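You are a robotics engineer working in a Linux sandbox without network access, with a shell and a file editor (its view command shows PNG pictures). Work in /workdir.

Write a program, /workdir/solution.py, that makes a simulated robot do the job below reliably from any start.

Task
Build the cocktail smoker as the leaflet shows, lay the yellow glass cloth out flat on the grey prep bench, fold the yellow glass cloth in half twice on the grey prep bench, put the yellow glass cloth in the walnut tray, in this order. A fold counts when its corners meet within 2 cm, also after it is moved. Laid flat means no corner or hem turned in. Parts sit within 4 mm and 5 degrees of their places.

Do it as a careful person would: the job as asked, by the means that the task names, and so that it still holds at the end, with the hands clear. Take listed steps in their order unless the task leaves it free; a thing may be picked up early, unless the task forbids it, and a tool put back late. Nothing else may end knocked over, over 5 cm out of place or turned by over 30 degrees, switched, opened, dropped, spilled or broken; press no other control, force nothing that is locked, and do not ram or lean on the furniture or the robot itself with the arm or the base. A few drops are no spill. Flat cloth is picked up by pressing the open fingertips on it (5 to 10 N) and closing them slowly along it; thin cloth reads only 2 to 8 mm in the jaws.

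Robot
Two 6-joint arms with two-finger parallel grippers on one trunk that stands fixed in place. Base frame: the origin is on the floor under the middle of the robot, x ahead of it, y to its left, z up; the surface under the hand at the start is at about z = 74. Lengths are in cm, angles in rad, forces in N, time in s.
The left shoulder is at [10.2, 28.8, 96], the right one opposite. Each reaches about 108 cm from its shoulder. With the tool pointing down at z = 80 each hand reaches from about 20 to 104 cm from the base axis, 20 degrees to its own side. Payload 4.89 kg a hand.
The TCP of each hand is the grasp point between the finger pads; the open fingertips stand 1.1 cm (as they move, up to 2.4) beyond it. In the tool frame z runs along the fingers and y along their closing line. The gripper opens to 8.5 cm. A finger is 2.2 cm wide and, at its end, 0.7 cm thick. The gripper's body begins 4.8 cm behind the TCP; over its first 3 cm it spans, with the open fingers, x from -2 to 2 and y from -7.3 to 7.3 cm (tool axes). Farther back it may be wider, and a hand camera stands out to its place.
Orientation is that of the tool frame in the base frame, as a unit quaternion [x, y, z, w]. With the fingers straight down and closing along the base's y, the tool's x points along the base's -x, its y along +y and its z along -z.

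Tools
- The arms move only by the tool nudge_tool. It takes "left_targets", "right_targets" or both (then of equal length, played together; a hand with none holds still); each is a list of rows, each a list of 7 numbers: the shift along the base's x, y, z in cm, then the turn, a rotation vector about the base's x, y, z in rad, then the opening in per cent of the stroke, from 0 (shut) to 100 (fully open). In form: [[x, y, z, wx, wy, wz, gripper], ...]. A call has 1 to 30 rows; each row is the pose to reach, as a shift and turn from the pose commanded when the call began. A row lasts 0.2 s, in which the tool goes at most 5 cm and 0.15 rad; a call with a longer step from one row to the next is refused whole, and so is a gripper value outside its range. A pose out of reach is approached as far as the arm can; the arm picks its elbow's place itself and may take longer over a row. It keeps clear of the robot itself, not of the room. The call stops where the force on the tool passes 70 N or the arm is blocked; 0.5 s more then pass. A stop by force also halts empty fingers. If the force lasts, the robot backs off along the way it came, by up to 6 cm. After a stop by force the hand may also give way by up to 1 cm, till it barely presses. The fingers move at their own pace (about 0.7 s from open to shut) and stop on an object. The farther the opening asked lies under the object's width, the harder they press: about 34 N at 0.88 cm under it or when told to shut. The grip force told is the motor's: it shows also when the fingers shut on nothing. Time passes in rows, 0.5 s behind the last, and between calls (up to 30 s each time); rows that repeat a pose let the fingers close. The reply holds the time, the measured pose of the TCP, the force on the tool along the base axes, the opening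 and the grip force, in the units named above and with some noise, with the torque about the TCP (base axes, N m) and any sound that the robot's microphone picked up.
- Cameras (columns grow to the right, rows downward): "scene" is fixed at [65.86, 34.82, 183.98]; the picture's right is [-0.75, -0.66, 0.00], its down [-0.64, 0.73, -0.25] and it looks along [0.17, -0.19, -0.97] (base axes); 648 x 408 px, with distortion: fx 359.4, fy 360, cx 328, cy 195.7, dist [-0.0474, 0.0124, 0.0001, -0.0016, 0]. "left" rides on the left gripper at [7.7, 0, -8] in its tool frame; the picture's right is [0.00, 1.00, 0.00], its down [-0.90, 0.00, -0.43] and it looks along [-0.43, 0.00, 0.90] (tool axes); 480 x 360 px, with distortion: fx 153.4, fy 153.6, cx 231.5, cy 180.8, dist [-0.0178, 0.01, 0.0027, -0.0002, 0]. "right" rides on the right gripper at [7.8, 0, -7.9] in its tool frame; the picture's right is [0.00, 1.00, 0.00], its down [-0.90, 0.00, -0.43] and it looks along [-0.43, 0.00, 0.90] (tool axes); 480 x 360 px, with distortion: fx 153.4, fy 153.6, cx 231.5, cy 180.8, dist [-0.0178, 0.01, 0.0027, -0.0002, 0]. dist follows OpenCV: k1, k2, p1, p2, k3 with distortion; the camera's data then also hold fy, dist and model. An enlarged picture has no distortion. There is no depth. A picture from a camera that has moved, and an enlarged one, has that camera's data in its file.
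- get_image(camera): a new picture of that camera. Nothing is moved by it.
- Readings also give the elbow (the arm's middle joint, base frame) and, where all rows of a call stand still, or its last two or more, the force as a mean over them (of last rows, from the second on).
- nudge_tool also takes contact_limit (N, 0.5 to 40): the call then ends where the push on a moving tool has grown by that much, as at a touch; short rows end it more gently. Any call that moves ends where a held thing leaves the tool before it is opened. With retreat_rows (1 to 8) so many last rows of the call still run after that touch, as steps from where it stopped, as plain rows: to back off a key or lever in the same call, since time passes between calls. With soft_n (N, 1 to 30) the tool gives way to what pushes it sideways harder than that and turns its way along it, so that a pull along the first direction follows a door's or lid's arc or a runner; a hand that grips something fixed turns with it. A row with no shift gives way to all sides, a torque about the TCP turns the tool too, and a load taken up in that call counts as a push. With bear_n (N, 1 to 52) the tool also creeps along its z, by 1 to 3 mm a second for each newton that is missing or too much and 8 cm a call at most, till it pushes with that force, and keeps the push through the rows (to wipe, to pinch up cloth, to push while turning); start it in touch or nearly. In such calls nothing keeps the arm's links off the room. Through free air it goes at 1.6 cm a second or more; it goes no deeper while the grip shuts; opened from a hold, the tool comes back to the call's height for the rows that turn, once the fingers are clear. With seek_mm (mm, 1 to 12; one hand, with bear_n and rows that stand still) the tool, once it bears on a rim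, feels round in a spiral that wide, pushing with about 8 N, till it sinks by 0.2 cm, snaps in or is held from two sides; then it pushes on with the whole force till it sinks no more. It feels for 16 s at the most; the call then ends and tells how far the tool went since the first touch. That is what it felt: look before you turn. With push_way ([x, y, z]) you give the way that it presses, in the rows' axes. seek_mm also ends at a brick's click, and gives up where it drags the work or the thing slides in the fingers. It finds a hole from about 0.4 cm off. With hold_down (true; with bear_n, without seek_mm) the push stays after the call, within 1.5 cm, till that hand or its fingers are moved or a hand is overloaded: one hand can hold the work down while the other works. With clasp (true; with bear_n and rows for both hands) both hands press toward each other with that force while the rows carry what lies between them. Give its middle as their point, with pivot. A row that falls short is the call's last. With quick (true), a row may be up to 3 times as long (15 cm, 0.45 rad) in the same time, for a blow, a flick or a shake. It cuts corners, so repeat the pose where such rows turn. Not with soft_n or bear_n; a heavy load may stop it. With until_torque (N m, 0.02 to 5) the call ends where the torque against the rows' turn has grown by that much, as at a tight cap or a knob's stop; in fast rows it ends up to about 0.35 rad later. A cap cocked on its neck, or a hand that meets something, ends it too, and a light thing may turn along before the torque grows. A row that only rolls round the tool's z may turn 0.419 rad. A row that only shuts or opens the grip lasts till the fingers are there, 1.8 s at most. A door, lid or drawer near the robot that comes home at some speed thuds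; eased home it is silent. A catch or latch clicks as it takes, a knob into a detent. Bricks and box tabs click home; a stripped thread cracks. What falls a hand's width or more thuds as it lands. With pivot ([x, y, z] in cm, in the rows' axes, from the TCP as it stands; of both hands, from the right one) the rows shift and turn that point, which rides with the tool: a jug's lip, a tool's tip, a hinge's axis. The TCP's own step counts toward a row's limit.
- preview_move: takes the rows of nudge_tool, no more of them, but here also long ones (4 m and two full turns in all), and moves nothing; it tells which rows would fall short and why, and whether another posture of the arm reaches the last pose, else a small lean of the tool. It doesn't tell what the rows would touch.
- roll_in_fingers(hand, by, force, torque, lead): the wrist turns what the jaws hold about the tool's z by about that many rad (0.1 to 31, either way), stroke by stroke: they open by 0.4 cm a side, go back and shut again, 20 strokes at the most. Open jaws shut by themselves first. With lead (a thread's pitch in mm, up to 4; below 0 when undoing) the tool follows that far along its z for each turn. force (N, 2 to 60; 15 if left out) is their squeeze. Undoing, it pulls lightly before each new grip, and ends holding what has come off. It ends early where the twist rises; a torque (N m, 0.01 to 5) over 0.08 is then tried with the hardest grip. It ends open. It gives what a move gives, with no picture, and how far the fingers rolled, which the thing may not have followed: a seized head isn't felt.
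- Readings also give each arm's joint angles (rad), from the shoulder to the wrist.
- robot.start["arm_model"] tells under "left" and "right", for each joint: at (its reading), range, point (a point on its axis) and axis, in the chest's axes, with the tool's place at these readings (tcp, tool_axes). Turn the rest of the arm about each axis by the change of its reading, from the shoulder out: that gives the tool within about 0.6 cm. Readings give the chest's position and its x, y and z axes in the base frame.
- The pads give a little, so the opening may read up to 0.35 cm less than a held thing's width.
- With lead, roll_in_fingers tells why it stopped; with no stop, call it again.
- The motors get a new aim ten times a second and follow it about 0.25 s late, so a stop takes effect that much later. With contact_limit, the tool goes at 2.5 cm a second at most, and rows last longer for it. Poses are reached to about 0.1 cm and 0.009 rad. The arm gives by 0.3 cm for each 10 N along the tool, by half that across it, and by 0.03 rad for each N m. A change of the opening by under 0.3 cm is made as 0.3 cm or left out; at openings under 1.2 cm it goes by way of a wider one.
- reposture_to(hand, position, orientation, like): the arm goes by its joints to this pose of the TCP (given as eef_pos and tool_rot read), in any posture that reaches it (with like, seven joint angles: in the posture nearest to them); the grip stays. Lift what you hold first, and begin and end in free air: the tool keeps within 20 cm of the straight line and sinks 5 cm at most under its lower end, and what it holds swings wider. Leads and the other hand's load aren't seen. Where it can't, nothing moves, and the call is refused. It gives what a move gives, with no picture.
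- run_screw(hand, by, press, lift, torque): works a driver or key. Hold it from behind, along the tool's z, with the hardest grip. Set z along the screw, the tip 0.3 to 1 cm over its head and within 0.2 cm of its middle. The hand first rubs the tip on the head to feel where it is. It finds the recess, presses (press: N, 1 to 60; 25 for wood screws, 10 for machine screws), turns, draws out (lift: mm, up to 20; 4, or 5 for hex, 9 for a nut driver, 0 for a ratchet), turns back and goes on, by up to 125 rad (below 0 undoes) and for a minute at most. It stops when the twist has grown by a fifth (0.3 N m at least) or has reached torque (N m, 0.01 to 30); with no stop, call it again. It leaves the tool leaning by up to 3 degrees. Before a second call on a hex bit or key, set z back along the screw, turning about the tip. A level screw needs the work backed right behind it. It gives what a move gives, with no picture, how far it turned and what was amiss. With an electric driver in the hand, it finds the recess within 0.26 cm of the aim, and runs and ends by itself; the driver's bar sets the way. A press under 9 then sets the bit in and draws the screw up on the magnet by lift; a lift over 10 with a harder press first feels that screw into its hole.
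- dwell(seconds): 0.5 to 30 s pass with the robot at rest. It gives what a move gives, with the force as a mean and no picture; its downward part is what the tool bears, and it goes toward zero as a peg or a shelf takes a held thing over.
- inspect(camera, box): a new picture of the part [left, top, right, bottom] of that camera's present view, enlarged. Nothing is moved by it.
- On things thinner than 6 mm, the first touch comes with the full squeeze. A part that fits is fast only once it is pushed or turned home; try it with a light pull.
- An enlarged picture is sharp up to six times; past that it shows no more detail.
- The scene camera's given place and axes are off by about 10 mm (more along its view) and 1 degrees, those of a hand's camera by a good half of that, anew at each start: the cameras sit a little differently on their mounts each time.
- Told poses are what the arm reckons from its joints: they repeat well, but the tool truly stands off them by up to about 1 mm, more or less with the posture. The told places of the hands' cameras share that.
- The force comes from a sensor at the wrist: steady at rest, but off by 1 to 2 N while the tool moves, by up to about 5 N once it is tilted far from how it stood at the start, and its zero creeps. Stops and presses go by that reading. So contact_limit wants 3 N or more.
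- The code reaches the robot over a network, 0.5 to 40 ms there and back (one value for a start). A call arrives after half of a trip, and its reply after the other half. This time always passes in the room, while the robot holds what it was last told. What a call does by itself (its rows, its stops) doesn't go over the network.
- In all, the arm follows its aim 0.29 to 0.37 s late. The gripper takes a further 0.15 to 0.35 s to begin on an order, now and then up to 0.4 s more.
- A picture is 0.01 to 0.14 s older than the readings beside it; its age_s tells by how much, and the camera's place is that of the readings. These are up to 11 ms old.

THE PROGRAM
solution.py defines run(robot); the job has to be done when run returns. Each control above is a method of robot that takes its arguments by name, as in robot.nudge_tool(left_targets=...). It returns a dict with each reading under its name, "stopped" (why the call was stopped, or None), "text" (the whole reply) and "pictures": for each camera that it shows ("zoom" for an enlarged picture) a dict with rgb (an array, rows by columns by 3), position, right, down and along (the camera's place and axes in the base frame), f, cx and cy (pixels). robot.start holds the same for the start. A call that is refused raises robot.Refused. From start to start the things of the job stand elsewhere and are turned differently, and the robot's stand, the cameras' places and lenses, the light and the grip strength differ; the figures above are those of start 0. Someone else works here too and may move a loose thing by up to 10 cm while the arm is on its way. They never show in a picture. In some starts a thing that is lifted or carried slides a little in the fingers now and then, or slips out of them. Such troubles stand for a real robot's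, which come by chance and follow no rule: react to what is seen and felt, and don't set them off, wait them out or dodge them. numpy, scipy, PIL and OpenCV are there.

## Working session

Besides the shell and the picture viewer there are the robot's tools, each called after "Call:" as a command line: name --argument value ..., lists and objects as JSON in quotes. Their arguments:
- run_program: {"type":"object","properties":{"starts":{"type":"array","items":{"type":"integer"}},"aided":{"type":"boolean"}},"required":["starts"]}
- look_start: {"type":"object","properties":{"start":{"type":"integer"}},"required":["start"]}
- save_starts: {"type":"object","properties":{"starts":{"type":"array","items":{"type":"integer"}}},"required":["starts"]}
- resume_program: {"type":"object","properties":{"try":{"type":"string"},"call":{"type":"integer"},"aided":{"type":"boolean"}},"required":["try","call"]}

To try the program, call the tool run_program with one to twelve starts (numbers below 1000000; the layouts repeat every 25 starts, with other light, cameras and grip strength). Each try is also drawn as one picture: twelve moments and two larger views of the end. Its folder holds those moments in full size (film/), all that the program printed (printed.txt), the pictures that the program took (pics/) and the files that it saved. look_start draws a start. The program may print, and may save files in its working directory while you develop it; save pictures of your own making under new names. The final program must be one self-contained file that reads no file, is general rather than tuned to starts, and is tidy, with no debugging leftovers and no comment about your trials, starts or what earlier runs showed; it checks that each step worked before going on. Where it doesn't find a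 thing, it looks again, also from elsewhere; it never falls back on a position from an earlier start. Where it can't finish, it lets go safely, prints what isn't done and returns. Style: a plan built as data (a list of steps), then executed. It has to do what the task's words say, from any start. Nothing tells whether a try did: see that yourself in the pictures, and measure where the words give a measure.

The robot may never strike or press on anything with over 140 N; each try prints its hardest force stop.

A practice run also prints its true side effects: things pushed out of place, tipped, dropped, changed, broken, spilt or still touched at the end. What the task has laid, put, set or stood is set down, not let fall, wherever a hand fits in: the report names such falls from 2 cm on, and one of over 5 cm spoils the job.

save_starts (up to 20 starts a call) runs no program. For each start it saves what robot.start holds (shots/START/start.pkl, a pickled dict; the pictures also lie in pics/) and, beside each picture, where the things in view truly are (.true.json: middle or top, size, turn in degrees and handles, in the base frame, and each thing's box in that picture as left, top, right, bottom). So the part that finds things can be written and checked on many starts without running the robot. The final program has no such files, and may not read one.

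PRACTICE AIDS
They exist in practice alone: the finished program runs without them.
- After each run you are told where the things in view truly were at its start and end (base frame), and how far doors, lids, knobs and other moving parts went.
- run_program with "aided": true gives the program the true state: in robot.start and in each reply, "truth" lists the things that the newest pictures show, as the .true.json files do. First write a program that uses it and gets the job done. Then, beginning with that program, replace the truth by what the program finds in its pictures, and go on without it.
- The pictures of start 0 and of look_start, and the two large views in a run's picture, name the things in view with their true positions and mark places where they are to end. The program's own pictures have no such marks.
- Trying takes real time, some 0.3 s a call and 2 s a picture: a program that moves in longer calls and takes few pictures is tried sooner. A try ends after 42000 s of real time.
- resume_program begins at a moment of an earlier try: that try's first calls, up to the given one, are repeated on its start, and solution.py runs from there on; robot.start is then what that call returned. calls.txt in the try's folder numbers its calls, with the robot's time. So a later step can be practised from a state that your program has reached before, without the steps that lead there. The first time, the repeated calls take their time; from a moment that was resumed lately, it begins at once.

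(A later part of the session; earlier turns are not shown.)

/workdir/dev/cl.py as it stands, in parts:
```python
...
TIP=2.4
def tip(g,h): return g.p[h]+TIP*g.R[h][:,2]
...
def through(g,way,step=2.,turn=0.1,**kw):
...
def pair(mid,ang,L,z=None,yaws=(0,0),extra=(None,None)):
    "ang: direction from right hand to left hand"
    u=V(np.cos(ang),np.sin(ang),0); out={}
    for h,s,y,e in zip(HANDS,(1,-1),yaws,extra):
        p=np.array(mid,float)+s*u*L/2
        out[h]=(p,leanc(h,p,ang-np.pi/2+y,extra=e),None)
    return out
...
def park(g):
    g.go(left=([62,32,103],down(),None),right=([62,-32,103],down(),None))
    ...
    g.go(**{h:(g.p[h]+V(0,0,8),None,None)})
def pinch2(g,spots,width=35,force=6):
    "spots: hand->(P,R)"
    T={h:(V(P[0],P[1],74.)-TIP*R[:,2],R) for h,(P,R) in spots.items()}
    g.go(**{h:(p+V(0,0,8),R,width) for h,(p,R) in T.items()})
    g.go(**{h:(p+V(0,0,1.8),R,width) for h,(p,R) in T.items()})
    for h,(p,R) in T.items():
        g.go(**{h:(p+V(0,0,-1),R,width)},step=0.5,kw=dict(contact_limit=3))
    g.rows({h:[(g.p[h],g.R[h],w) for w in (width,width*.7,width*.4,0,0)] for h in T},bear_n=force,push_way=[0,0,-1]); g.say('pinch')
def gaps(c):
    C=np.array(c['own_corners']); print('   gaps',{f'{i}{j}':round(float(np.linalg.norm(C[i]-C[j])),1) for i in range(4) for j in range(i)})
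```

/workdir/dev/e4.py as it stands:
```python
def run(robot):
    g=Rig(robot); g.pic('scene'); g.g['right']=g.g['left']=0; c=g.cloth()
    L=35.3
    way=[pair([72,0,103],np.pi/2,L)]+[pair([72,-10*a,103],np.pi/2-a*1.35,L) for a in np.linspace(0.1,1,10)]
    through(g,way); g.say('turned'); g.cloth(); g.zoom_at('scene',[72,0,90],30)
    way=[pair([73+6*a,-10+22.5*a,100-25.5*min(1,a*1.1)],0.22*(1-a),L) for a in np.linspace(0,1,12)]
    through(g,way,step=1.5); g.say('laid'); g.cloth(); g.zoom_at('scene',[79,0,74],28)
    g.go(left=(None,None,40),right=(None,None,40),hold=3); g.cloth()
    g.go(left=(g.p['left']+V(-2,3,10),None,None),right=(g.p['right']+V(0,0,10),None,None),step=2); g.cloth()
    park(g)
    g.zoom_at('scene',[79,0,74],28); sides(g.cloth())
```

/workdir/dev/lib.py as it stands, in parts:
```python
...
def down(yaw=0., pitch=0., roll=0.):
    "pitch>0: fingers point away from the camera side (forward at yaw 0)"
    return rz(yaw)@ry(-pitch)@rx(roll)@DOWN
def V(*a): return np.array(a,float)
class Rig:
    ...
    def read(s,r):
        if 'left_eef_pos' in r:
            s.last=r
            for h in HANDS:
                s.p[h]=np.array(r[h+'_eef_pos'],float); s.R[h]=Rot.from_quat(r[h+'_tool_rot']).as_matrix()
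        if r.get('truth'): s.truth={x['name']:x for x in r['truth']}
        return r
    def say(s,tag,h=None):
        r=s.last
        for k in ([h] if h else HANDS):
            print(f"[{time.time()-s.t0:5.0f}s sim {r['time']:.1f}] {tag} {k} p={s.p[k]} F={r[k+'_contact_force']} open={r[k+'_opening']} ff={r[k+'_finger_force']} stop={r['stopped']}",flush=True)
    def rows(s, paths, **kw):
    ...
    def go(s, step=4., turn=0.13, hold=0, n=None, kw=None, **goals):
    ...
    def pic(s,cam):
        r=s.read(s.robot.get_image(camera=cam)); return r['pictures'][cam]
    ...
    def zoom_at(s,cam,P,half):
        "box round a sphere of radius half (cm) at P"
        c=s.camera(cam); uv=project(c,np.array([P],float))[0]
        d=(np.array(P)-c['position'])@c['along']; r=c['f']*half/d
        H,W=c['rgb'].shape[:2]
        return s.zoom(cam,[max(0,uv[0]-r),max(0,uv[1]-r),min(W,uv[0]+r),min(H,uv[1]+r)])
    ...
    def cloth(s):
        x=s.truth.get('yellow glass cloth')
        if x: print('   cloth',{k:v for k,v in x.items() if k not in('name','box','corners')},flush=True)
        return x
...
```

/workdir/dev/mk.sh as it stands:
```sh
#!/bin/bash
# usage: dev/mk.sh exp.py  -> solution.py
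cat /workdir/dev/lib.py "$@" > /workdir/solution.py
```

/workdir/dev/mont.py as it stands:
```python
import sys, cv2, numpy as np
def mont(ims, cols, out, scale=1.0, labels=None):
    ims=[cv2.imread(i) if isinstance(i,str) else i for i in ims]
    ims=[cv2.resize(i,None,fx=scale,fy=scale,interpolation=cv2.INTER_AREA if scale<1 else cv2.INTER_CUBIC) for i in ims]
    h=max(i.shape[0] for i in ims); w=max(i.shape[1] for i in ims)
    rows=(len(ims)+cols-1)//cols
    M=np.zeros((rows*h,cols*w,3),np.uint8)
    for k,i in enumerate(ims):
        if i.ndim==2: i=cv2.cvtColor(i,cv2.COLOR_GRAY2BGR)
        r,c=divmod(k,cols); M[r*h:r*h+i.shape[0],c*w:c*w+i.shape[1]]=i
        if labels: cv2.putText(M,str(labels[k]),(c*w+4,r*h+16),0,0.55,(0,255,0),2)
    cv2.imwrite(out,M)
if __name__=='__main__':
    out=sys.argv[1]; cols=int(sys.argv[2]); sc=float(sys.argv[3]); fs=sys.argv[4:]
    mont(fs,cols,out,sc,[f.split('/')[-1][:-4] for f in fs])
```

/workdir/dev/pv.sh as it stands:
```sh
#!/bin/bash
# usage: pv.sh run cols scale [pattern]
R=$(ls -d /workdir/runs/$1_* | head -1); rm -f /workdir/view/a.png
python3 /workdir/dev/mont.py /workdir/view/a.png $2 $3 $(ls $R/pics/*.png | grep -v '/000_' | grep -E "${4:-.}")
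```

```bash
cd /workdir; cat > dev/e8.py <<'E'

def run(robot):
    g=Rig(robot); g.pic('scene'); c=g.cloth()
    C=np.array(c['own_corners'])
    u=(C[2]-C[1]); W=np.linalg.norm(u); u/=W; ang=np.arctan2(u[1],u[0]); f=V(u[1],-u[0],0)
    m0=(C[1]+C[2])/2; m1=(C[0]+C[3])/2
    L=W-2.6; a=m0+1.3*f; 
    Y=(np.pi/2,np.pi/2)
    w=pair(a,ang,L,yaws=Y)
    g.go(left=(w['left'][0]+V(-3,0,20),w['left'][1],30),right=(w['right'][0]+V(-3,0,20),w['right'][1],30))
    pinch2(g,{h:w[h][:2] for h in w},width=30); g.cloth()
    g.zoom_at('right',tip(g,'right'),6)
    b=m1-1.3*f; D=np.linalg.norm(b-a)
    u1=C[3]-C[0]; ang1=np.arctan2(u1[1],u1[0])
    way=[pair(a+(b-a)*s+V(0,0,z),ang+(ang1-ang)*s,L,yaws=Y) for s,z in ((0.03,3),(.15,8),(.3,12),(.5,14),(.7,11),(.85,6.5),(.95,3),(1,1))]
    through(g,way,step=1.5); g.say('over'); gaps(g.cloth())
    g.zoom_at('right',tip(g,'right'),8)
    g.go(left=(None,None,25),right=(None,None,25),hold=3); gaps(g.cloth())
    g.zoom_at('right',tip(g,'right'),8)
    g.go(left=(g.p['left']+V(-2,0,10),None,None),right=(g.p['right']+V(-2,0,10),None,None),step=2)
    g.go(left=(g.p['left']+V(-10,0,10),None,None),right=(g.p['right']+V(-10,0,10),None,None))
    park(g)
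    g.zoom_at('scene',[90,3,74],20); gaps(g.cloth())
E
dev/mk.sh dev/cl.py dev/e8.py
```

```text
(no output)
```

Call:
resume_program --try "runs/008_start0" --call 84 --aided true

```text
start 0: the program ran to its end; ended at 152 s after 20 calls; force stops 0; side effects: none; picture: runs/011_start0/film.png
truly, at the start (base frame, cm): serving slate middle [67.6, 31.7, 75.1], turned -116.0 degrees; small rocks glass middle [90.2, 48.8, 77.8], turned -44.0 degrees; oak smoker top middle [93.7, 28.8, 77.0], turned -179.0 degrees; steel burner cup middle [84.3, 37.9, 76.2], turned -179.0 degrees; dark smoker lid middle [83.4, 31.5, 75.9], turned 87.0 degrees; yellow glass cloth middle [81.9, -1.3, 76.0], its own corners [[84.1, -10.0, 74.1], [72.7, -2.2, 74.4], [70.1, -5.6, 74.4], [95.0, 2.1, 74.1]], 34% lying open; grey prep bench top [96.8, 2.3, 74.0], turned -90.0 degrees; cloth tray top [75.5, -36.6, 74.6], turned -86.0 degrees; walnut tray middle [75.5, -36.6, 75.3], turned -86.0 degrees; smoker board middle [89.4, 33.5, 74.4], turned -89.0 degrees
truly, at the end (base frame, cm): serving slate middle [67.6, 31.7, 75.1], turned -116.0 degrees; small rocks glass middle [90.2, 48.8, 77.8], turned -44.0 degrees; oak smoker top middle [93.7, 28.8, 77.0], turned -179.0 degrees; steel burner cup middle [84.3, 37.9, 76.2], turned -179.0 degrees; dark smoker lid middle [83.4, 31.5, 75.9], turned 87.0 degrees; yellow glass cloth middle [80.6, 3.5, 74.1], its own corners [[98.8, -12.2, 74.1], [59.6, -7.4, 74.1], [62.9, 19.0, 74.1], [101.4, 14.9, 74.1]], 99% lying open; grey prep bench top [96.8, 2.3, 74.0], turned -90.0 degrees; cloth tray top [75.5, -36.6, 74.6], turned -86.0 degrees; walnut tray middle [75.5, -36.6, 75.3], turned -86.0 degrees;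 smoker board middle [89.4, 33.5, 74.4], turned -89.0 degrees; small white bowl middle [65.3, -62.2, 75.4], turned 180.0 degrees
   cloth {'centre': [81.4, 3.7, 74.1], 'top_z': 74.9, 'own_corners': [[99.9, -11.8, 74.1], [60.2, -7.9, 74.1], [63.2, 19.2, 74.1], [102.1, 15.4, 74.1]], 'lies_open': 1.0}
[   33s sim 135.0] pinch left p=[64.48 17.79 76.44] F=[-1.5, 0.1, 7.0] open=0.05 ff=1.0 stop=None
[   33s sim 135.0] pinch right p=[61.66 -6.74 76.49] F=[-0.7, -0.5, 4.6] open=0.0 ff=0.9 stop=None
   cloth {'centre': [80.6, 3.5, 74.1], 'top_z': 75.0, 'own_corners': [[98.8, -12.2, 74.1], [60.5, -7.8, 74.1], [64.2, 18.9, 74.0], [101.3, 14.9, 74.1]], 'lies_open': 0.99}
[   43s sim 143.8] over left p=[99.93 14.46 77.18] F=[-1.8, 1.4, 0.6] open=0.0 ff=0.1 stop=None
[   43s sim 143.8] over right p=[ 98.02 -10.65  77.19] F=[0.3, -0.7, 0.3] open=0.0 ff=0.1 stop=None
   cloth {'centre': [80.6, 3.5, 74.1], 'top_z': 75.0, 'own_corners': [[98.8, -12.2, 74.1], [59.6, -7.4, 74.1], [62.9, 19.0, 74.1], [101.3, 14.9, 74.1]], 'lies_open': 0.99}
   gaps {'10': 39.5, '20': 47.6, '21': 26.6, '30': 27.2, '31': 47.3, '32': 38.6}
   cloth {'centre': [80.6, 3.5, 74.1], 'top_z': 75.0, 'own_corners': [[98.8, -12.2, 74.1], [59.6, -7.4, 74.1], [62.9, 19.0, 74.1], [101.4, 14.9, 74.1]], 'lies_open': 0.99}
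   gaps {'10': 39.5, '20': 47.6, '21': 26.6, '30': 27.2, '31': 47.4, '32': 38.7}
   cloth {'centre': [80.6, 3.5, 74.1], 'top_z': 75.0, 'own_corners': [[98.8, -12.2, 74.1], [59.6, -7.4, 74.1], [62.9, 19.0, 74.1], [101.4, 14.9, 74.1]], 'lies_open': 0.99}
   gaps {'10': 39.5, '20': 47.6, '21': 26.6, '30': 27.2, '31': 47.4, '32': 38.7}
```

```bash
cd /workdir; cat > dev/e8.py <<'E'

def run(robot):
    g=Rig(robot); g.pic('scene'); c=g.cloth()
    C=np.array(c['own_corners'])
    u=(C[2]-C[1]); W=np.linalg.norm(u); u/=W; ang=np.arctan2(u[1],u[0]); f=V(u[1],-u[0],0)
    m0=(C[1]+C[2])/2; m1=(C[0]+C[3])/2
    L=W-2*2.2; a=m0+1.2*f; 
    Y=(0,0)
    w=pair(a,ang,L,yaws=Y)
    g.go(left=(w['left'][0]+V(-3,0,20),w['left'][1],30),right=(w['right'][0]+V(-3,0,20),w['right'][1],30))
    pinch2(g,{h:w[h][:2] for h in w},width=30); g.cloth()
    g.zoom_at('right',tip(g,'right'),6); g.zoom_at('left',tip(g,'left'),6)
    b=m1-1.2*f; D=np.linalg.norm(b-a)
    u1=C[3]-C[0]; ang1=np.arctan2(u1[1],u1[0])
    way=[pair(a+(b-a)*s+V(0,0,z),ang+(ang1-ang)*s,L,yaws=Y) for s,z in ((0.03,3),(.15,8),(.3,12),(.5,14),(.7,11),(.85,6.5),(.95,3),(1,1))]
    through(g,way,step=1.5); g.say('over'); gaps(g.cloth())
    g.zoom_at('right',tip(g,'right'),8)
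    g.go(left=(None,None,25),right=(None,None,25),hold=3); gaps(g.cloth())
    g.zoom_at('right',tip(g,'right'),8)
    g.go(left=(g.p['left']+V(-2,0,10),None,None),right=(g.p['right']+V(-2,0,10),None,None),step=2)
    g.go(left=(g.p['left']+V(-10,0,10),None,None),right=(g.p['right']+V(-10,0,10),None,None))
    park(g)
    g.zoom_at('scene',[90,3,74],20); gaps(g.cloth())
E
dev/mk.sh dev/cl.py dev/e8.py
```

```text
(no output)
```

Call:
resume_program --try "runs/008_start0" --call 84 --aided true

```text
start 0: the program ran to its end; ended at 143 s after 20 calls; force stops 0; side effects: none; picture: runs/012_start0/film.png
truly, at the start (base frame, cm): serving slate middle [67.6, 31.7, 75.1], turned -116.0 degrees; small rocks glass middle [90.2, 48.8, 77.8], turned -44.0 degrees; oak smoker top middle [93.7, 28.8, 77.0], turned -179.0 degrees; steel burner cup middle [84.3, 37.9, 76.2], turned -179.0 degrees; dark smoker lid middle [83.4, 31.5, 75.9], turned 87.0 degrees; yellow glass cloth middle [81.9, -1.3, 76.0], its own corners [[84.1, -10.0, 74.1], [72.7, -2.2, 74.4], [70.1, -5.6, 74.4], [95.0, 2.1, 74.1]], 34% lying open; grey prep bench top [96.8, 2.3, 74.0], turned -90.0 degrees; cloth tray top [75.5, -36.6, 74.6], turned -86.0 degrees; walnut tray middle [75.5, -36.6, 75.3], turned -86.0 degrees; smoker board middle [89.4, 33.5, 74.4], turned -89.0 degrees
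truly, at the end (base frame, cm): serving slate middle [67.6, 31.7, 75.1], turned -116.0 degrees; small rocks glass middle [90.2, 48.8, 77.8], turned -44.0 degrees; oak smoker top middle [93.7, 28.8, 77.0], turned -179.0 degrees; steel burner cup middle [84.3, 37.9, 76.2], turned -179.0 degrees; dark smoker lid middle [83.4, 31.5, 75.9], turned 87.0 degrees; yellow glass cloth middle [81.4, 3.7, 74.1], its own corners [[99.9, -11.8, 74.1], [60.4, -8.0, 74.1], [63.2, 19.3, 74.1], [102.1, 15.4, 74.1]], 100% lying open; grey prep bench top [96.8, 2.3, 74.0], turned -90.0 degrees; cloth tray top [75.5, -36.6, 74.6], turned -86.0 degrees; walnut tray middle [75.5, -36.6, 75.3], turned -86.0 degrees; smoker board middle [89.4, 33.5, 74.4], turned -89.0 degrees; small white bowl middle [65.3, -62.2, 75.4], turned 180.0 degrees
n_corners': [[99.9, -11.8, 74.1], [60.2, -7.9, 74.1], [63.2, 19.2, 74.1], [102.1, 15.4, 74.1]], 'lies_open': 1.0}
[   30s sim 133.8] pinch left p=[64.23 16.91 76.46] F=[-1.3, 0.2, 6.8] open=0.0 ff=27.6 stop=None
[   30s sim 133.8] pinch right p=[61.69 -5.85 76.49] F=[-0.4, -0.9, 6.9] open=0.15 ff=1.6 stop=None
   cloth {'centre': [81.4, 3.7, 74.1], 'top_z': 74.9, 'own_corners': [[99.9, -11.8, 74.1], [60.3, -7.5, 74.1], [63.2, 18.7, 74.1], [102.1, 15.4, 74.1]], 'lies_open': 1.0}
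SHORT left 35.096664503834404 stopped in row 3 (left hand): the held thing left the tool; the commanded pose is now the measured one he tool's z of: [3.142, -2.967]
right joints allow a turn about the tool's z of: [2.443, -3.491]
chest position: [-0.01, 0.01, 95.99]
chest axes: [[1.0, 0.0, 0.0], [0.0, 1.0, 0.0], [0.0, 0.0, 1.0]]
stopped in row 3 (left hand): the held thing left the tool; the commanded pose is now the measured one
SHORT right 35.85560256948264 stopped in row 3 (left hand): the held thing left the tool; the commanded pose is now the measured one he tool's z of: [3.142, -2.967]
right joints allow a turn about the tool's z of: [2.443, -3.491]
chest position: [-0.01, 0.01, 95.99]
chest axes: [[1.0, 0.0, 0.0], [0.0, 1.0, 0.0], [0.0, 0.0, 1.0]]
stopped in row 3 (left hand): the held thing left the tool; the commanded pose is now the measured one
[   35s sim 135.2] over left p=[65.1  16.78 79.07] F=[-0.6, -0.1, 0.1] open=0.0 ff=27.5 stop=stopped in row 3 (left hand): the held thing left the tool; the commanded pose is now the measured one
[   35s sim 135.2] over right p=[62.59 -5.99 79.02] F=[0.1, -0.8, -0.3] open=0.0 ff=27.7 stop=stopped in row 3 (left hand): the held thing left the tool; the commanded pose is now the measured one
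   cloth {'centre': [81.4, 3.7, 74.1], 'top_z': 74.9, 'own_corners': [[99.9, -11.8, 74.1], [60.4, -8.0, 74.1], [63.2, 19.3, 74.1], [102.1, 15.4, 74.1]], 'lies_open': 1.0}
   gaps {'10': 39.7, '20': 48.1, '21': 27.4, '30': 27.3, '31': 47.8, '32': 39.1}
   cloth {'centre': [81.4, 3.7, 74.1], 'top_z': 74.9, 'own_corners': [[99.9, -11.8, 74.1], [60.4, -8.0, 74.1], [63.2, 19.3, 74.1], [102.1, 15.4, 74.1]], 'lies_open': 1.0}
   gaps {'10': 39.7, '20': 48.1, '21': 27.4, '30': 27.3, '31': 47.8, '32': 39.1}
   cloth {'centre': [81.4, 3.7, 74.1], 'top_z': 74.9, 'own_corners': [[99.9, -11.8, 74.1], [60.4, -8.0, 74.1], [63.2, 19.3, 74.1], [102.1, 15.4, 74.1]], 'lies_open': 1.0}
   gaps {'10': 39.7, '20': 48.1, '21': 27.4, '30': 27.3, '31': 47.8, '32': 39.1}
```

```bash
cd /workdir; dev/pv.sh 012 3 1 'zoom'
```

```text
(no output)
```

View /workdir/view/a.png

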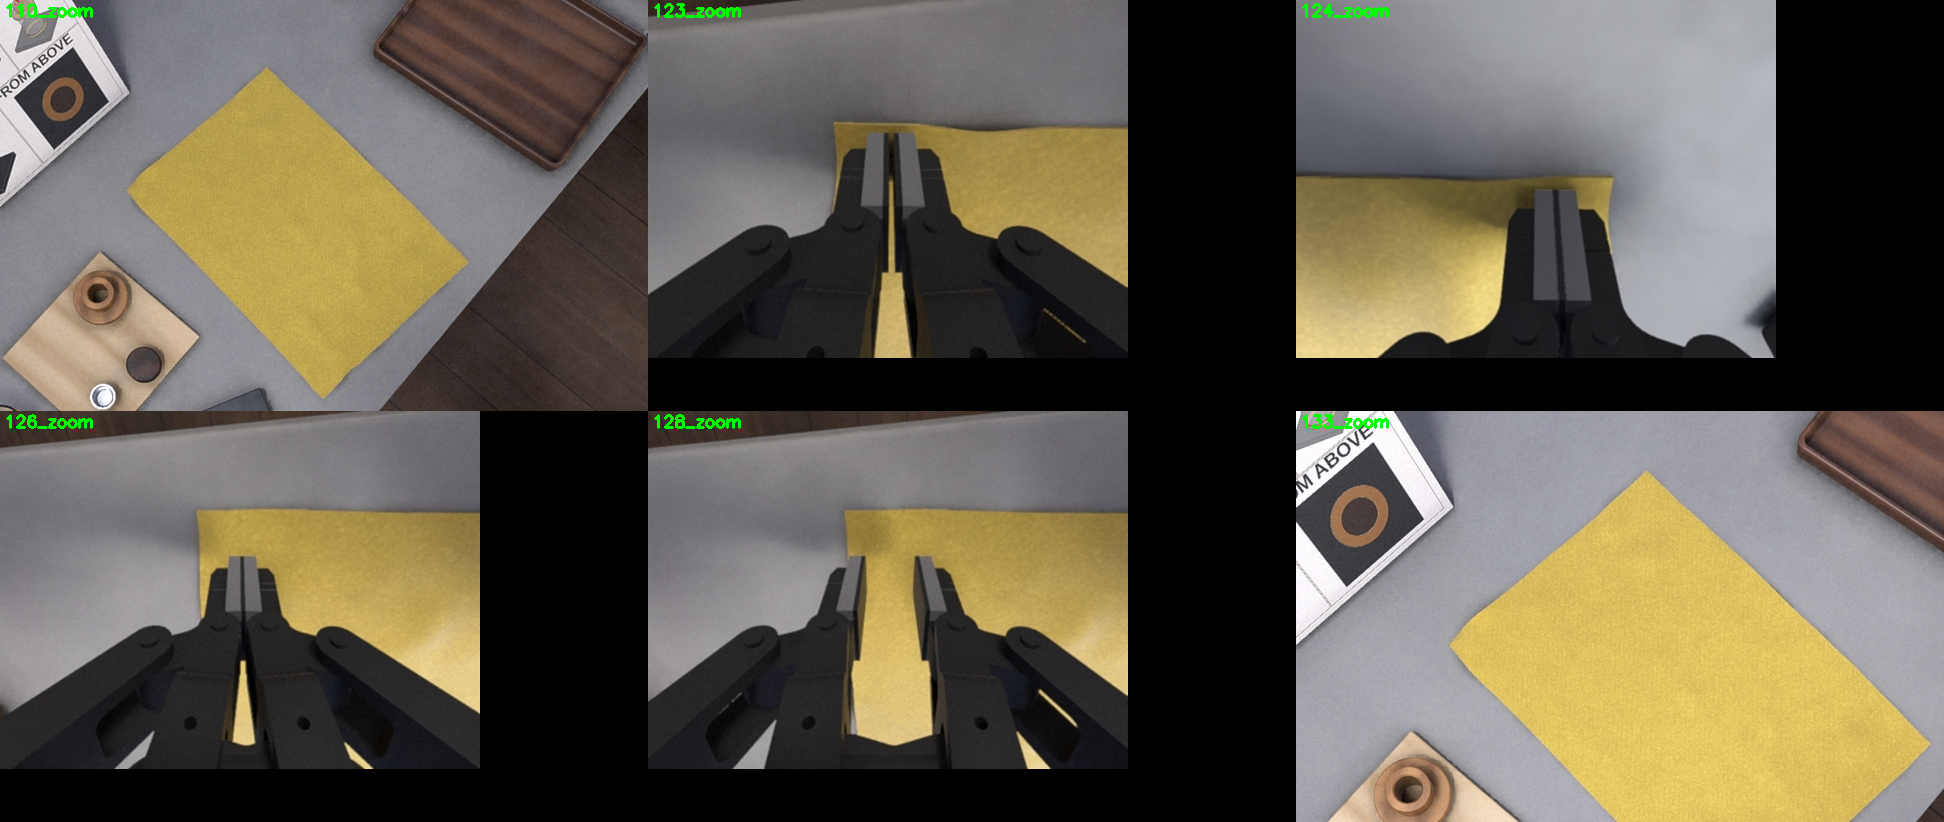

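```bash
cd /workdir; cat > dev/e9.py <<'E'

def run(robot):
    g=Rig(robot); g.pic('scene'); c=g.cloth()
    g.go(left=([64,17,90],down(),50),right=([62,-7,90],down(),50))
    tests=[('H',4.0,.5,7,4),('H',4.0,.5,7,8),('H',5.0,.5,7,6),('D',4.0,0.2,7,6),('D',4.0,1.0,7,6),('X',4.0,2.8,7,6),('H',3.3,.5,9,8),('D',3.3,1.0,9,8)]
    for mode,w,off,force,n in tests:
        g.pic('scene') if 'yellow glass cloth' not in g.truth else None
        C=np.array(g.truth['yellow glass cloth']['own_corners']); C[:,2]=74
        T={}
        for h,i,j,k in (('left',2,1,3),('right',1,2,0)):
            a=C[j]-C[i]; a/=np.linalg.norm(a); b=C[k]-C[i]; b/=np.linalg.norm(b); d=(a+b)/np.linalg.norm(a+b)
            if mode=='H': P=C[i]+a*(off+w/2)+b*1.2; cl=a
            if mode=='D': P=C[i]+d*(off+w/2); cl=d
            if mode=='X': P=C[i]+d*off; cl=V(-d[1],d[0],0)
            yaw=(np.arctan2(cl[1],cl[0]))%np.pi-np.pi/2
            T[h]=(P+V(0,0,TIP),down(yaw))
        W=w/8.5*100
        g.go(**{h:(p+V(0,0,1.5),R,W) for h,(p,R) in T.items()})
        g.go(**{h:(p+V(0,0,.1),R,W) for h,(p,R) in T.items()})
        t=g.last['time']
        g.rows({h:[(g.p[h],g.R[h],W)]*2+[(g.p[h],g.R[h],x) for x in np.linspace(W,15,n)[1:]]+[(g.p[h],g.R[h],0)]*2 for h in T},bear_n=force)
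        o=[(g.last[h+'_opening'],g.last[h+'_finger_force'],g.last[h+'_contact_force'][2],g.p[h][2]) for h in T]; dt=g.last['time']-t
        C1=np.array(g.truth['yellow glass cloth']['own_corners'])
        r=g.go(**{h:(p+V(0,0,4),None,None) for h,(p,R) in T.items()},step=1.5)
        C2=np.array(g.truth['yellow glass cloth']['own_corners'])
        print(mode,w,off,force,n,'dt%.1f'%dt,np.array(o).ravel(),'| up',[(g.last[h+'_opening'],g.last[h+'_finger_force']) for h in T],C2[2]-tip(g,'left'),C2[1]-tip(g,'right'),r['stopped'])
        g.zoom_at('right',tip(g,'right'),6)
        g.go(**{h:(p+V(0,0,.4),None,None) for h,(p,R) in T.items()},step=1.5)
        g.go(**{h:(None,None,W+8) for h in T},hold=1)
        g.go(**{h:(p+V(0,0,3),None,None) for h,(p,R) in T.items()},step=1.5)
        C3=np.array(g.truth['yellow glass cloth']['own_corners'])
        print('     after',C3[2]-C[2],C3[1]-C[1],g.truth['yellow glass cloth']['lies_open'],g.truth['yellow glass cloth']['top_z'],flush=True)
E
dev/mk.sh dev/cl.py dev/e9.py
```

```text
(no output)
```

Call:
resume_program --try "runs/008_start0" --call 84 --aided true

```text
start 0: the program ran to its end; ended at 261 s after 69 calls; force stops 0; side effects: none; picture: runs/013_start0/film.png
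truly, at the start (base frame, cm): serving slate middle [67.6, 31.7, 75.1], turned -116.0 degrees; small rocks glass middle [90.2, 48.8, 77.8], turned -44.0 degrees; oak smoker top middle [93.7, 28.8, 77.0], turned -179.0 degrees; steel burner cup middle [84.3, 37.9, 76.2], turned -179.0 degrees; dark smoker lid middle [83.4, 31.5, 75.9], turned 87.0 degrees; yellow glass cloth middle [81.9, -1.3, 76.0], its own corners [[84.1, -10.0, 74.1], [72.7, -2.2, 74.4], [70.1, -5.6, 74.4], [95.0, 2.1, 74.1]], 34% lying open; grey prep bench top [96.8, 2.3, 74.0], turned -90.0 degrees; cloth tray top [75.5, -36.6, 74.6], turned -86.0 degrees; walnut tray middle [75.5, -36.6, 75.3], turned -86.0 degrees; smoker board middle [89.4, 33.5, 74.4], turned -89.0 degrees
truly, at the end (base frame, cm): serving slate middle [67.6, 31.7, 75.1], turned -116.0 degrees; small rocks glass middle [90.2, 48.8, 77.8], turned -44.0 degrees; oak smoker top middle [93.7, 28.8, 77.0], turned -179.0 degrees; steel burner cup middle [84.3, 37.9, 76.2], turned -179.0 degrees; dark smoker lid middle [83.4, 31.5, 75.9], turned 87.0 degrees; yellow glass cloth middle [72.5, 3.2, 74.0], its own corners [[93.1, -8.9, 74.1], [56.2, -9.6, 74.4], [56.0, 15.0, 69.3], [90.6, 18.2, 74.1]], 93% lying open; grey prep bench top [96.8, 2.3, 74.0], turned -90.0 degrees; cloth tray top [75.5, -36.6, 74.6], turned -86.0 degrees; walnut tray middle [75.5, -36.6, 75.3], turned -86.0 degrees; smoker board middle [89.4, 33.5, 74.4], turned -89.0 degrees
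   cloth {'centre': [81.4, 3.7, 74.1], 'top_z': 74.9, 'own_corners': [[99.9, -11.8, 74.1], [60.2, -7.9, 74.1], [63.2, 19.2, 74.1], [102.1, 15.4, 74.1]], 'lies_open': 1.0}
H 4.0 0.5 7 4 dt3.8 [ 0.2  34.2   7.   76.47  0.15 33.5   6.7  76.5 ] | up [(0.2, 33.8), (0.15, 34.0)] [-2.09  0.73 -0.38] [ 0.32 -1.1  -2.7 ] None
     after [-1.   0.1  0.7] [-0.6  1.7  0.1] 0.98 75.6
H 4.0 0.5 7 8 dt8.9 [ 0.68 10.    7.2  76.49  0.53  7.3   7.3  76.52] | up [(0.25, 33.8), (0.2, 33.7)] [-1.71  0.13 -0.76] [ 0.08 -1.73 -1.4 ] None
     after [-1.2 -0.1  0.1] [-0.6 -0.1  0.1] 0.98 75.2
H 5.0 0.5 7 6 dt7.6 [ 0.68 12.    6.7  76.51  0.33 11.    6.8  76.62] | up [(0.33, 0.8), (0.28, 9.0)] [-2.81  0.24 -3.54] [-0.38 -0.51 -1.2 ] stopped in row 3 (left hand): the held thing left the tool; the commanded pose is now the measured one
     after [-1.8 -2.3  0.1] [ 1.2 -0.2  0.1] 0.95 76.0
D 4.0 0.2 7 6 dt9.5 [ 0.   27.5   7.1  76.46  0.47  6.6   5.9  76.49] | up [(0.0, 27.4), (0.25, 34.1)] [-2.98  1.34 -3.66] [-1.66 -0.16 -1.12] None
     after [-1.6 -0.3  0.1] [-0.9 -0.2  0.1] 0.98 76.4
D 4.0 1.0 7 6 dt8.5 [ 0.45  4.9   6.8  76.49  0.45  5.6   6.5  76.49] | up [(0.2, 34.3), (0.28, 34.2)] [-1.74  0.62 -0.43] [-1.12 -1.88 -0.44] None
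     after [-1.9 -0.6 -0.2] [0.5 0.  0.3] 0.93 76.1
X 4.0 2.8 7 6 dt8.7 [ 0.2  33.8   8.   76.48  0.45  3.8   6.9  76.59] | up [(0.2, 33.6), (0.15, 33.7)] [-2.19  1.98  1.17] [-2.96 -2.93  0.09] None
     after [-1.   0.3  0.5] [-0.9 -2.   0.2] 0.94 76.2
H 3.3 0.5 9 8 dt8.5 [ 0.45  6.2   9.2  76.47  0.8  11.5   9.1  76.56] | up [(0.4, 4.8), (0.85, 12.9)] [-2.36  1.9  -1.93] [-0.26 -1.89 -1.39] None
     after [ 0.  -0.5 -3. ] [-0.9 -0.7  0.2] 0.93 76.4
D 3.3 1.0 9 8 dt8.5 [ 0.   27.5   8.   76.47  0.55  7.2   8.9  76.49] | up [(0.0, 27.2), (0.25, 33.8)] [-1.12  0.3  -8.29] [-0.62  0.06 -1.15] None
     after [ 1.3 -0.8 -4.7] [-1.8 -0.2  0.4] 0.93 76.4
```

```bash
cd /workdir; dev/pv.sh 013 5 0.7 'zoom'
```

```text
(no output)
```

View /workdir/view/a.png

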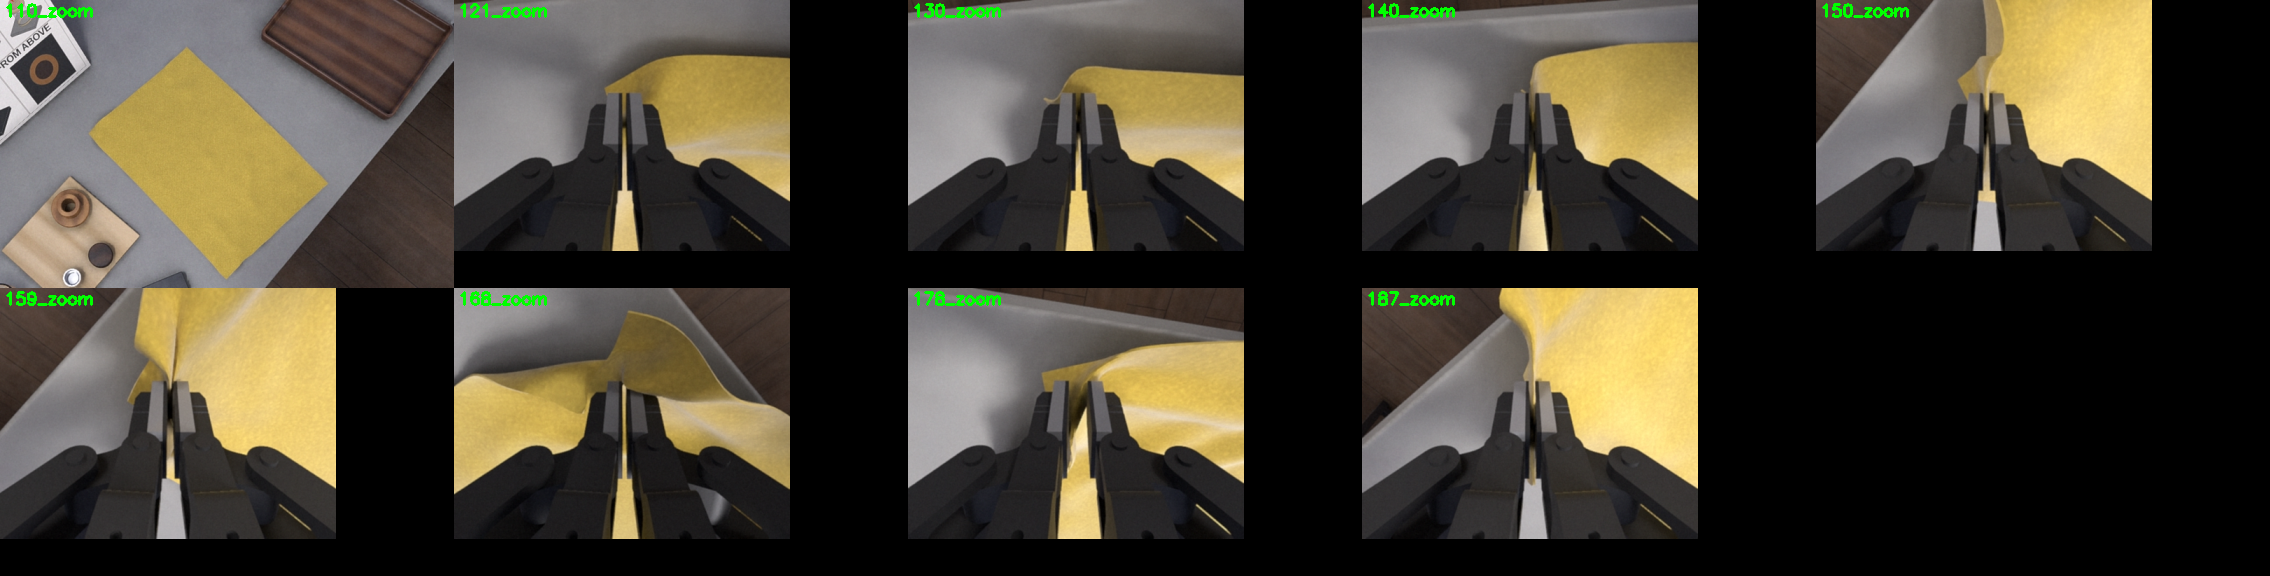

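```bash
cd /workdir; python3 - <<'E'
s=open('dev/cl.py').read()
a=s.index('def pinch2'); b=s.index('def gaps')
s=s[:a]+'''def pinch2(g,spots,width=47,force=7,n=4):
    "spots: hand->(P,R)"
    T={h:(V(P[0],P[1],74.)-TIP*R[:,2],R) for h,(P,R) in spots.items()}
    g.go(**{h:(p+V(0,0,6),R,width) for h,(p,R) in T.items()})
    g.go(**{h:(p+V(0,0,1.5),R,width) for h,(p,R) in T.items()})
    g.go(**{h:(p+V(0,0,.1),R,width) for h,(p,R) in T.items()})
    g.rows({h:[(g.p[h],g.R[h],width)]*2+[(g.p[h],g.R[h],x) for x in np.linspace(width,15,n)[1:]]+[(g.p[h],g.R[h],0)] for h in T},bear_n=force,push_way=[0,0,-1]); g.say('pinch')
'''+s[b:]
open('dev/cl.py','w').write(s)
s=open('dev/e8.py').read()
s=s.replace("L=W-2*2.2","L=W-2*2.6").replace(",width=30)",",width=47)").replace("[1],30)","[1],47)").replace("None,25)","None,40)")
open('dev/e8.py','w').write(s)
E
dev/mk.sh dev/cl.py dev/e8.py
```

```text
(no output)
```

Call:
resume_program --try "runs/008_start0" --call 84 --aided true

```text
start 0: the program ran to its end; ended at 150 s after 20 calls; force stops 0; side effects: none; picture: runs/014_start0/film.png
truly, at the start (base frame, cm): serving slate middle [67.6, 31.7, 75.1], turned -116.0 degrees; small rocks glass middle [90.2, 48.8, 77.8], turned -44.0 degrees; oak smoker top middle [93.7, 28.8, 77.0], turned -179.0 degrees; steel burner cup middle [84.3, 37.9, 76.2], turned -179.0 degrees; dark smoker lid middle [83.4, 31.5, 75.9], turned 87.0 degrees; yellow glass cloth middle [81.9, -1.3, 76.0], its own corners [[84.1, -10.0, 74.1], [72.7, -2.2, 74.4], [70.1, -5.6, 74.4], [95.0, 2.1, 74.1]], 34% lying open; grey prep bench top [96.8, 2.3, 74.0], turned -90.0 degrees; cloth tray top [75.5, -36.6, 74.6], turned -86.0 degrees; walnut tray middle [75.5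, -36.6, 75.3], turned -86.0 degrees; smoker board middle [89.4, 33.5, 74.4], turned -89.0 degrees
truly, at the end (base frame, cm): serving slate middle [67.6, 31.7, 75.1], turned -116.0 degrees; small rocks glass middle [90.2, 48.8, 77.8], turned -44.0 degrees; oak smoker top middle [93.7, 28.8, 77.0], turned -179.0 degrees; steel burner cup middle [84.3, 37.9, 76.2], turned -179.0 degrees; dark smoker lid middle [83.4, 31.5, 75.9], turned 87.0 degrees; yellow glass cloth middle [94.2, 1.6, 74.3], its own corners [[99.1, -13.3, 74.1], [97.4, -10.9, 74.5], [97.8, 15.4, 74.4], [101.6, 14.2, 74.1]], 47% lying open; grey prep bench top [96.8, 2.3, 74.0], turned -90.0 degrees; cloth tray top [75.5, -36.6, 74.6], turned -86.0 degrees; walnut tray middle [75.5, -36.6, 75.3], turned -86.0 degrees; smoker board middle [89.4, 33.5, 74.4], turned -89.0 degrees; small white bowl middle [65.3, -62.2, 75.4], turned 180.0 degrees
   cloth {'centre': [81.4, 3.7, 74.1], 'top_z': 74.9, 'own_corners': [[99.9, -11.8, 74.1], [60.2, -7.9, 74.1], [63.2, 19.2, 74.1], [102.1, 15.4, 74.1]], 'lies_open': 1.0}
[   47s sim 132.8] pinch left p=[64.13 16.4  76.48] F=[-0.8, -2.6, 6.8] open=0.47 ff=5.0 stop=None
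[   47s sim 132.8] pinch right p=[61.73 -5.27 76.5 ] F=[-0.9, 2.5, 5.9] open=0.33 ff=5.9 stop=None
   cloth {'centre': [80.2, 3.2, 74.2], 'top_z': 75.8, 'own_corners': [[97.6, -13.0, 74.1], [60.8, -6.6, 74.1], [63.2, 17.4, 74.0], [101.1, 14.2, 74.1]], 'lies_open': 0.93}
[   97s sim 141.8] over left p=[99.9  13.22 77.08] F=[-1.5, -1.0, 1.2] open=0.15 ff=33.5 stop=None
[   97s sim 141.8] over right p=[98.13 -9.38 77.15] F=[-0.2, 1.5, 0.9] open=0.4 ff=8.7 stop=None
   cloth {'centre': [94.2, 1.7, 74.4], 'top_z': 76.7, 'own_corners': [[99.2, -13.0, 74.1], [97.8, -9.7, 74.4], [97.7, 13.5, 74.4], [101.4, 14.3, 74.1]], 'lies_open': 0.47}
   gaps {'10': 3.6, '20': 26.5, '21': 23.2, '30': 27.4, '31': 24.3, '32': 3.8}
   cloth {'centre': [94.2, 1.6, 74.3], 'top_z': 76.2, 'own_corners': [[99.2, -13.4, 74.1], [97.7, -11.2, 74.3], [97.9, 15.6, 74.4], [101.6, 14.2, 74.1]], 'lies_open': 0.47}
   gaps {'10': 2.7, '20': 29.0, '21': 26.8, '30': 27.7, '31': 25.7, '32': 4.0}
   cloth {'centre': [94.2, 1.6, 74.3], 'top_z': 76.1, 'own_corners': [[99.1, -13.3, 74.1], [97.4, -10.9, 74.5], [97.8, 15.4, 74.4], [101.6, 14.2, 74.1]], 'lies_open': 0.47}
   gaps {'10': 3.0, '20': 28.7, '21': 26.3, '30': 27.6, '31': 25.5, '32': 4.0}
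```

```bash
cd /workdir; cat > dev/e6.py <<'E'

def run(robot):
    g=Rig(robot); g.pic('scene'); c=g.cloth()
    C=np.array(c['own_corners'])
    A=(C[2]+C[3])/2; B=(C[0]+C[1])/2; u=(A-B)/np.linalg.norm(A-B); ang=np.arctan2(u[1],u[0])
    A=A-1.2*u; B=B+1.2*u; L=np.linalg.norm(A-B); mid=(A+B)/2
    Y=(np.pi/2,np.pi/2)
    w=pair(mid,ang,L,yaws=Y)
    g.go(left=(w['left'][0]+V(-3,0,20),w['left'][1],55),right=(w['right'][0]+V(-3,0,20),w['right'][1],55))
    pinch2(g,{h:w[h][:2] for h in w},width=55); g.cloth()
    g.zoom_at('right',tip(g,'right'),6)
    L+=0.3
    through(g,[pair(mid+V(0,0,z),ang,L,yaws=Y) for z in (3,10,17,23)]); g.say('up'); gaps(g.cloth())
    g.zoom_at('right',tip(g,'right')-V(0,0,8),8)
    f=V(u[1],-u[0],0)
    through(g,[pair(mid+f*(3-x)+V(0,0,z),ang,L,yaws=Y) for x,z in ((0,21),(4,17),(12,10),(19,4),(23,0.8))],step=1.5); g.say('laid'); gaps(g.cloth())
    g.zoom_at('right',tip(g,'right'),8)
    g.go(left=(None,None,30),right=(None,None,30),hold=1); gaps(g.cloth())
    g.go(left=(g.p['left']+V(0,0,10),None,None),right=(g.p['right']+V(0,0,10),None,None),step=2)
    g.go(left=(g.p['left']+V(0,0,15),None,None),right=(g.p['right']+V(0,0,15),None,None))
    park(g)
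    g.zoom_at('scene',[72,3,74],20); gaps(g.cloth())
E
dev/mk.sh dev/cl.py dev/e6.py
```

```text
(no output)
```

Call:
resume_program --try "runs/008_start0" --call 84 --aided true

```text
start 0: the program ran to its end; ended at 152 s after 19 calls; force stops 0; side effects: none; picture: runs/015_start0/film.png
truly, at the start (base frame, cm): serving slate middle [67.6, 31.7, 75.1], turned -116.0 degrees; small rocks glass middle [90.2, 48.8, 77.8], turned -44.0 degrees; oak smoker top middle [93.7, 28.8, 77.0], turned -179.0 degrees; steel burner cup middle [84.3, 37.9, 76.2], turned -179.0 degrees; dark smoker lid middle [83.4, 31.5, 75.9], turned 87.0 degrees; yellow glass cloth middle [81.9, -1.3, 76.0], its own corners [[84.1, -10.0, 74.1], [72.7, -2.2, 74.4], [70.1, -5.6, 74.4], [95.0, 2.1, 74.1]], 34% lying open; grey prep bench top [96.8, 2.3, 74.0], turned -90.0 degrees; cloth tray top [75.5, -36.6, 74.6], turned -86.0 degrees; walnut tray middle [75.5, -36.6, 75.3], turned -86.0 degrees; smoker board middle [89.4, 33.5, 74.4], turned -89.0 degrees
truly, at the end (base frame, cm): serving slate middle [67.6, 31.7, 75.1], turned -116.0 degrees; small rocks glass middle [90.2, 48.8, 77.8], turned -44.0 degrees; oak smoker top middle [93.7, 28.8, 77.0], turned -179.0 degrees; steel burner cup middle [84.3, 37.9, 76.2], turned -179.0 degrees; dark smoker lid middle [83.4, 31.5, 75.9], turned 87.0 degrees; yellow glass cloth middle [69.9, 4.7, 74.2], its own corners [[78.3, -10.1, 74.3], [78.1, -9.5, 74.1], [80.1, 17.9, 74.1], [80.6, 17.2, 74.1]], 51% lying open; grey prep bench top [96.8, 2.3, 74.0], turned -90.0 degrees; cloth tray top [75.5, -36.6, 74.6], turned -86.0 degrees; walnut tray middle [75.5, -36.6, 75.3], turned -86.0 degrees; smoker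 board middle [89.4, 33.5, 74.4], turned -89.0 degrees; small white bowl middle [65.3, -62.2, 75.4], turned 180.0 degrees
   cloth {'centre': [81.4, 3.7, 74.1], 'top_z': 74.9, 'own_corners': [[99.9, -11.8, 74.1], [60.2, -7.9, 74.1], [63.2, 19.2, 74.1], [102.1, 15.4, 74.1]], 'lies_open': 1.0}
[   35s sim 134.0] pinch left p=[82.63 16.1  76.46] F=[1.2, -0.1, 7.0] open=0.35 ff=4.8 stop=None
[   35s sim 134.0] pinch right p=[80.26 -8.62 76.48] F=[-1.9, -1.0, 9.1] open=0.33 ff=4.0 stop=None
   cloth {'centre': [81.6, 3.6, 74.2], 'top_z': 76.0, 'own_corners': [[98.1, -11.9, 74.1], [62.3, -8.1, 74.1], [65.2, 19.3, 74.1], [100.5, 15.4, 74.1]], 'lies_open': 0.91}
[   48s sim 137.4] up left p=[82.46 16.3  99.16] F=[-0.3, -0.1, 0.0] open=0.25 ff=34.0 stop=None
[   48s sim 137.4] up right p=[80.12 -8.86 99.03] F=[-0.2, -0.1, -0.2] open=0.28 ff=4.2 stop=None
   cloth {'centre': [81.3, 3.6, 88.0], 'top_z': 98.4, 'own_corners': [[79.0, -9.5, 78.4], [78.7, -9.7, 78.4], [82.6, 17.1, 78.5], [82.8, 16.9, 79.0]], 'lies_open': 0.07}
   gaps {'10': 0.4, '20': 26.8, '21': 27.1, '30': 26.7, '31': 26.9, '32': 0.6}
[   70s sim 143.4] laid left p=[62.64 18.13 77.38] F=[0.6, -0.1, 1.3] open=0.25 ff=33.5 stop=None
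[   70s sim 143.4] laid right p=[60.23 -6.94 77.34] F=[0.1, -0.5, 0.0] open=0.28 ff=3.3 stop=None
   cloth {'centre': [70.0, 4.7, 74.3], 'top_z': 76.6, 'own_corners': [[78.3, -10.1, 74.3], [78.1, -9.5, 74.1], [80.1, 17.9, 74.1], [80.6, 17.2, 74.1]], 'lies_open': 0.49}
   gaps {'10': 0.7, '20': 28.1, '21': 27.5, '30': 27.4, '31': 26.8, '32': 0.9}
   cloth {'centre': [69.9, 4.7, 74.2], 'top_z': 75.8, 'own_corners': [[78.3, -10.1, 74.3], [78.1, -9.5, 74.1], [80.1, 17.9, 74.1], [80.6, 17.2, 74.1]], 'lies_open': 0.51}
   gaps {'10': 0.7, '20': 28.1, '21': 27.5, '30': 27.4, '31': 26.8, '32': 0.9}
   cloth {'centre': [69.9, 4.7, 74.2], 'top_z': 75.6, 'own_corners': [[78.3, -10.1, 74.3], [78.1, -9.5, 74.1], [80.1, 17.9, 74.1], [80.6, 17.2, 74.1]], 'lies_open': 0.51}
   gaps {'10': 0.7, '20': 28.1, '21': 27.5, '30': 27.4, '31': 26.8, '32': 0.9}
```

```bash
cd /workdir; python3 dev/mont.py view/a.png 5 0.7 $(ls runs/014*/pics/*zoom.png | tail -5) $(ls runs/015*/pics/*zoom.png | tail -4)
```

```text
(no output)
```

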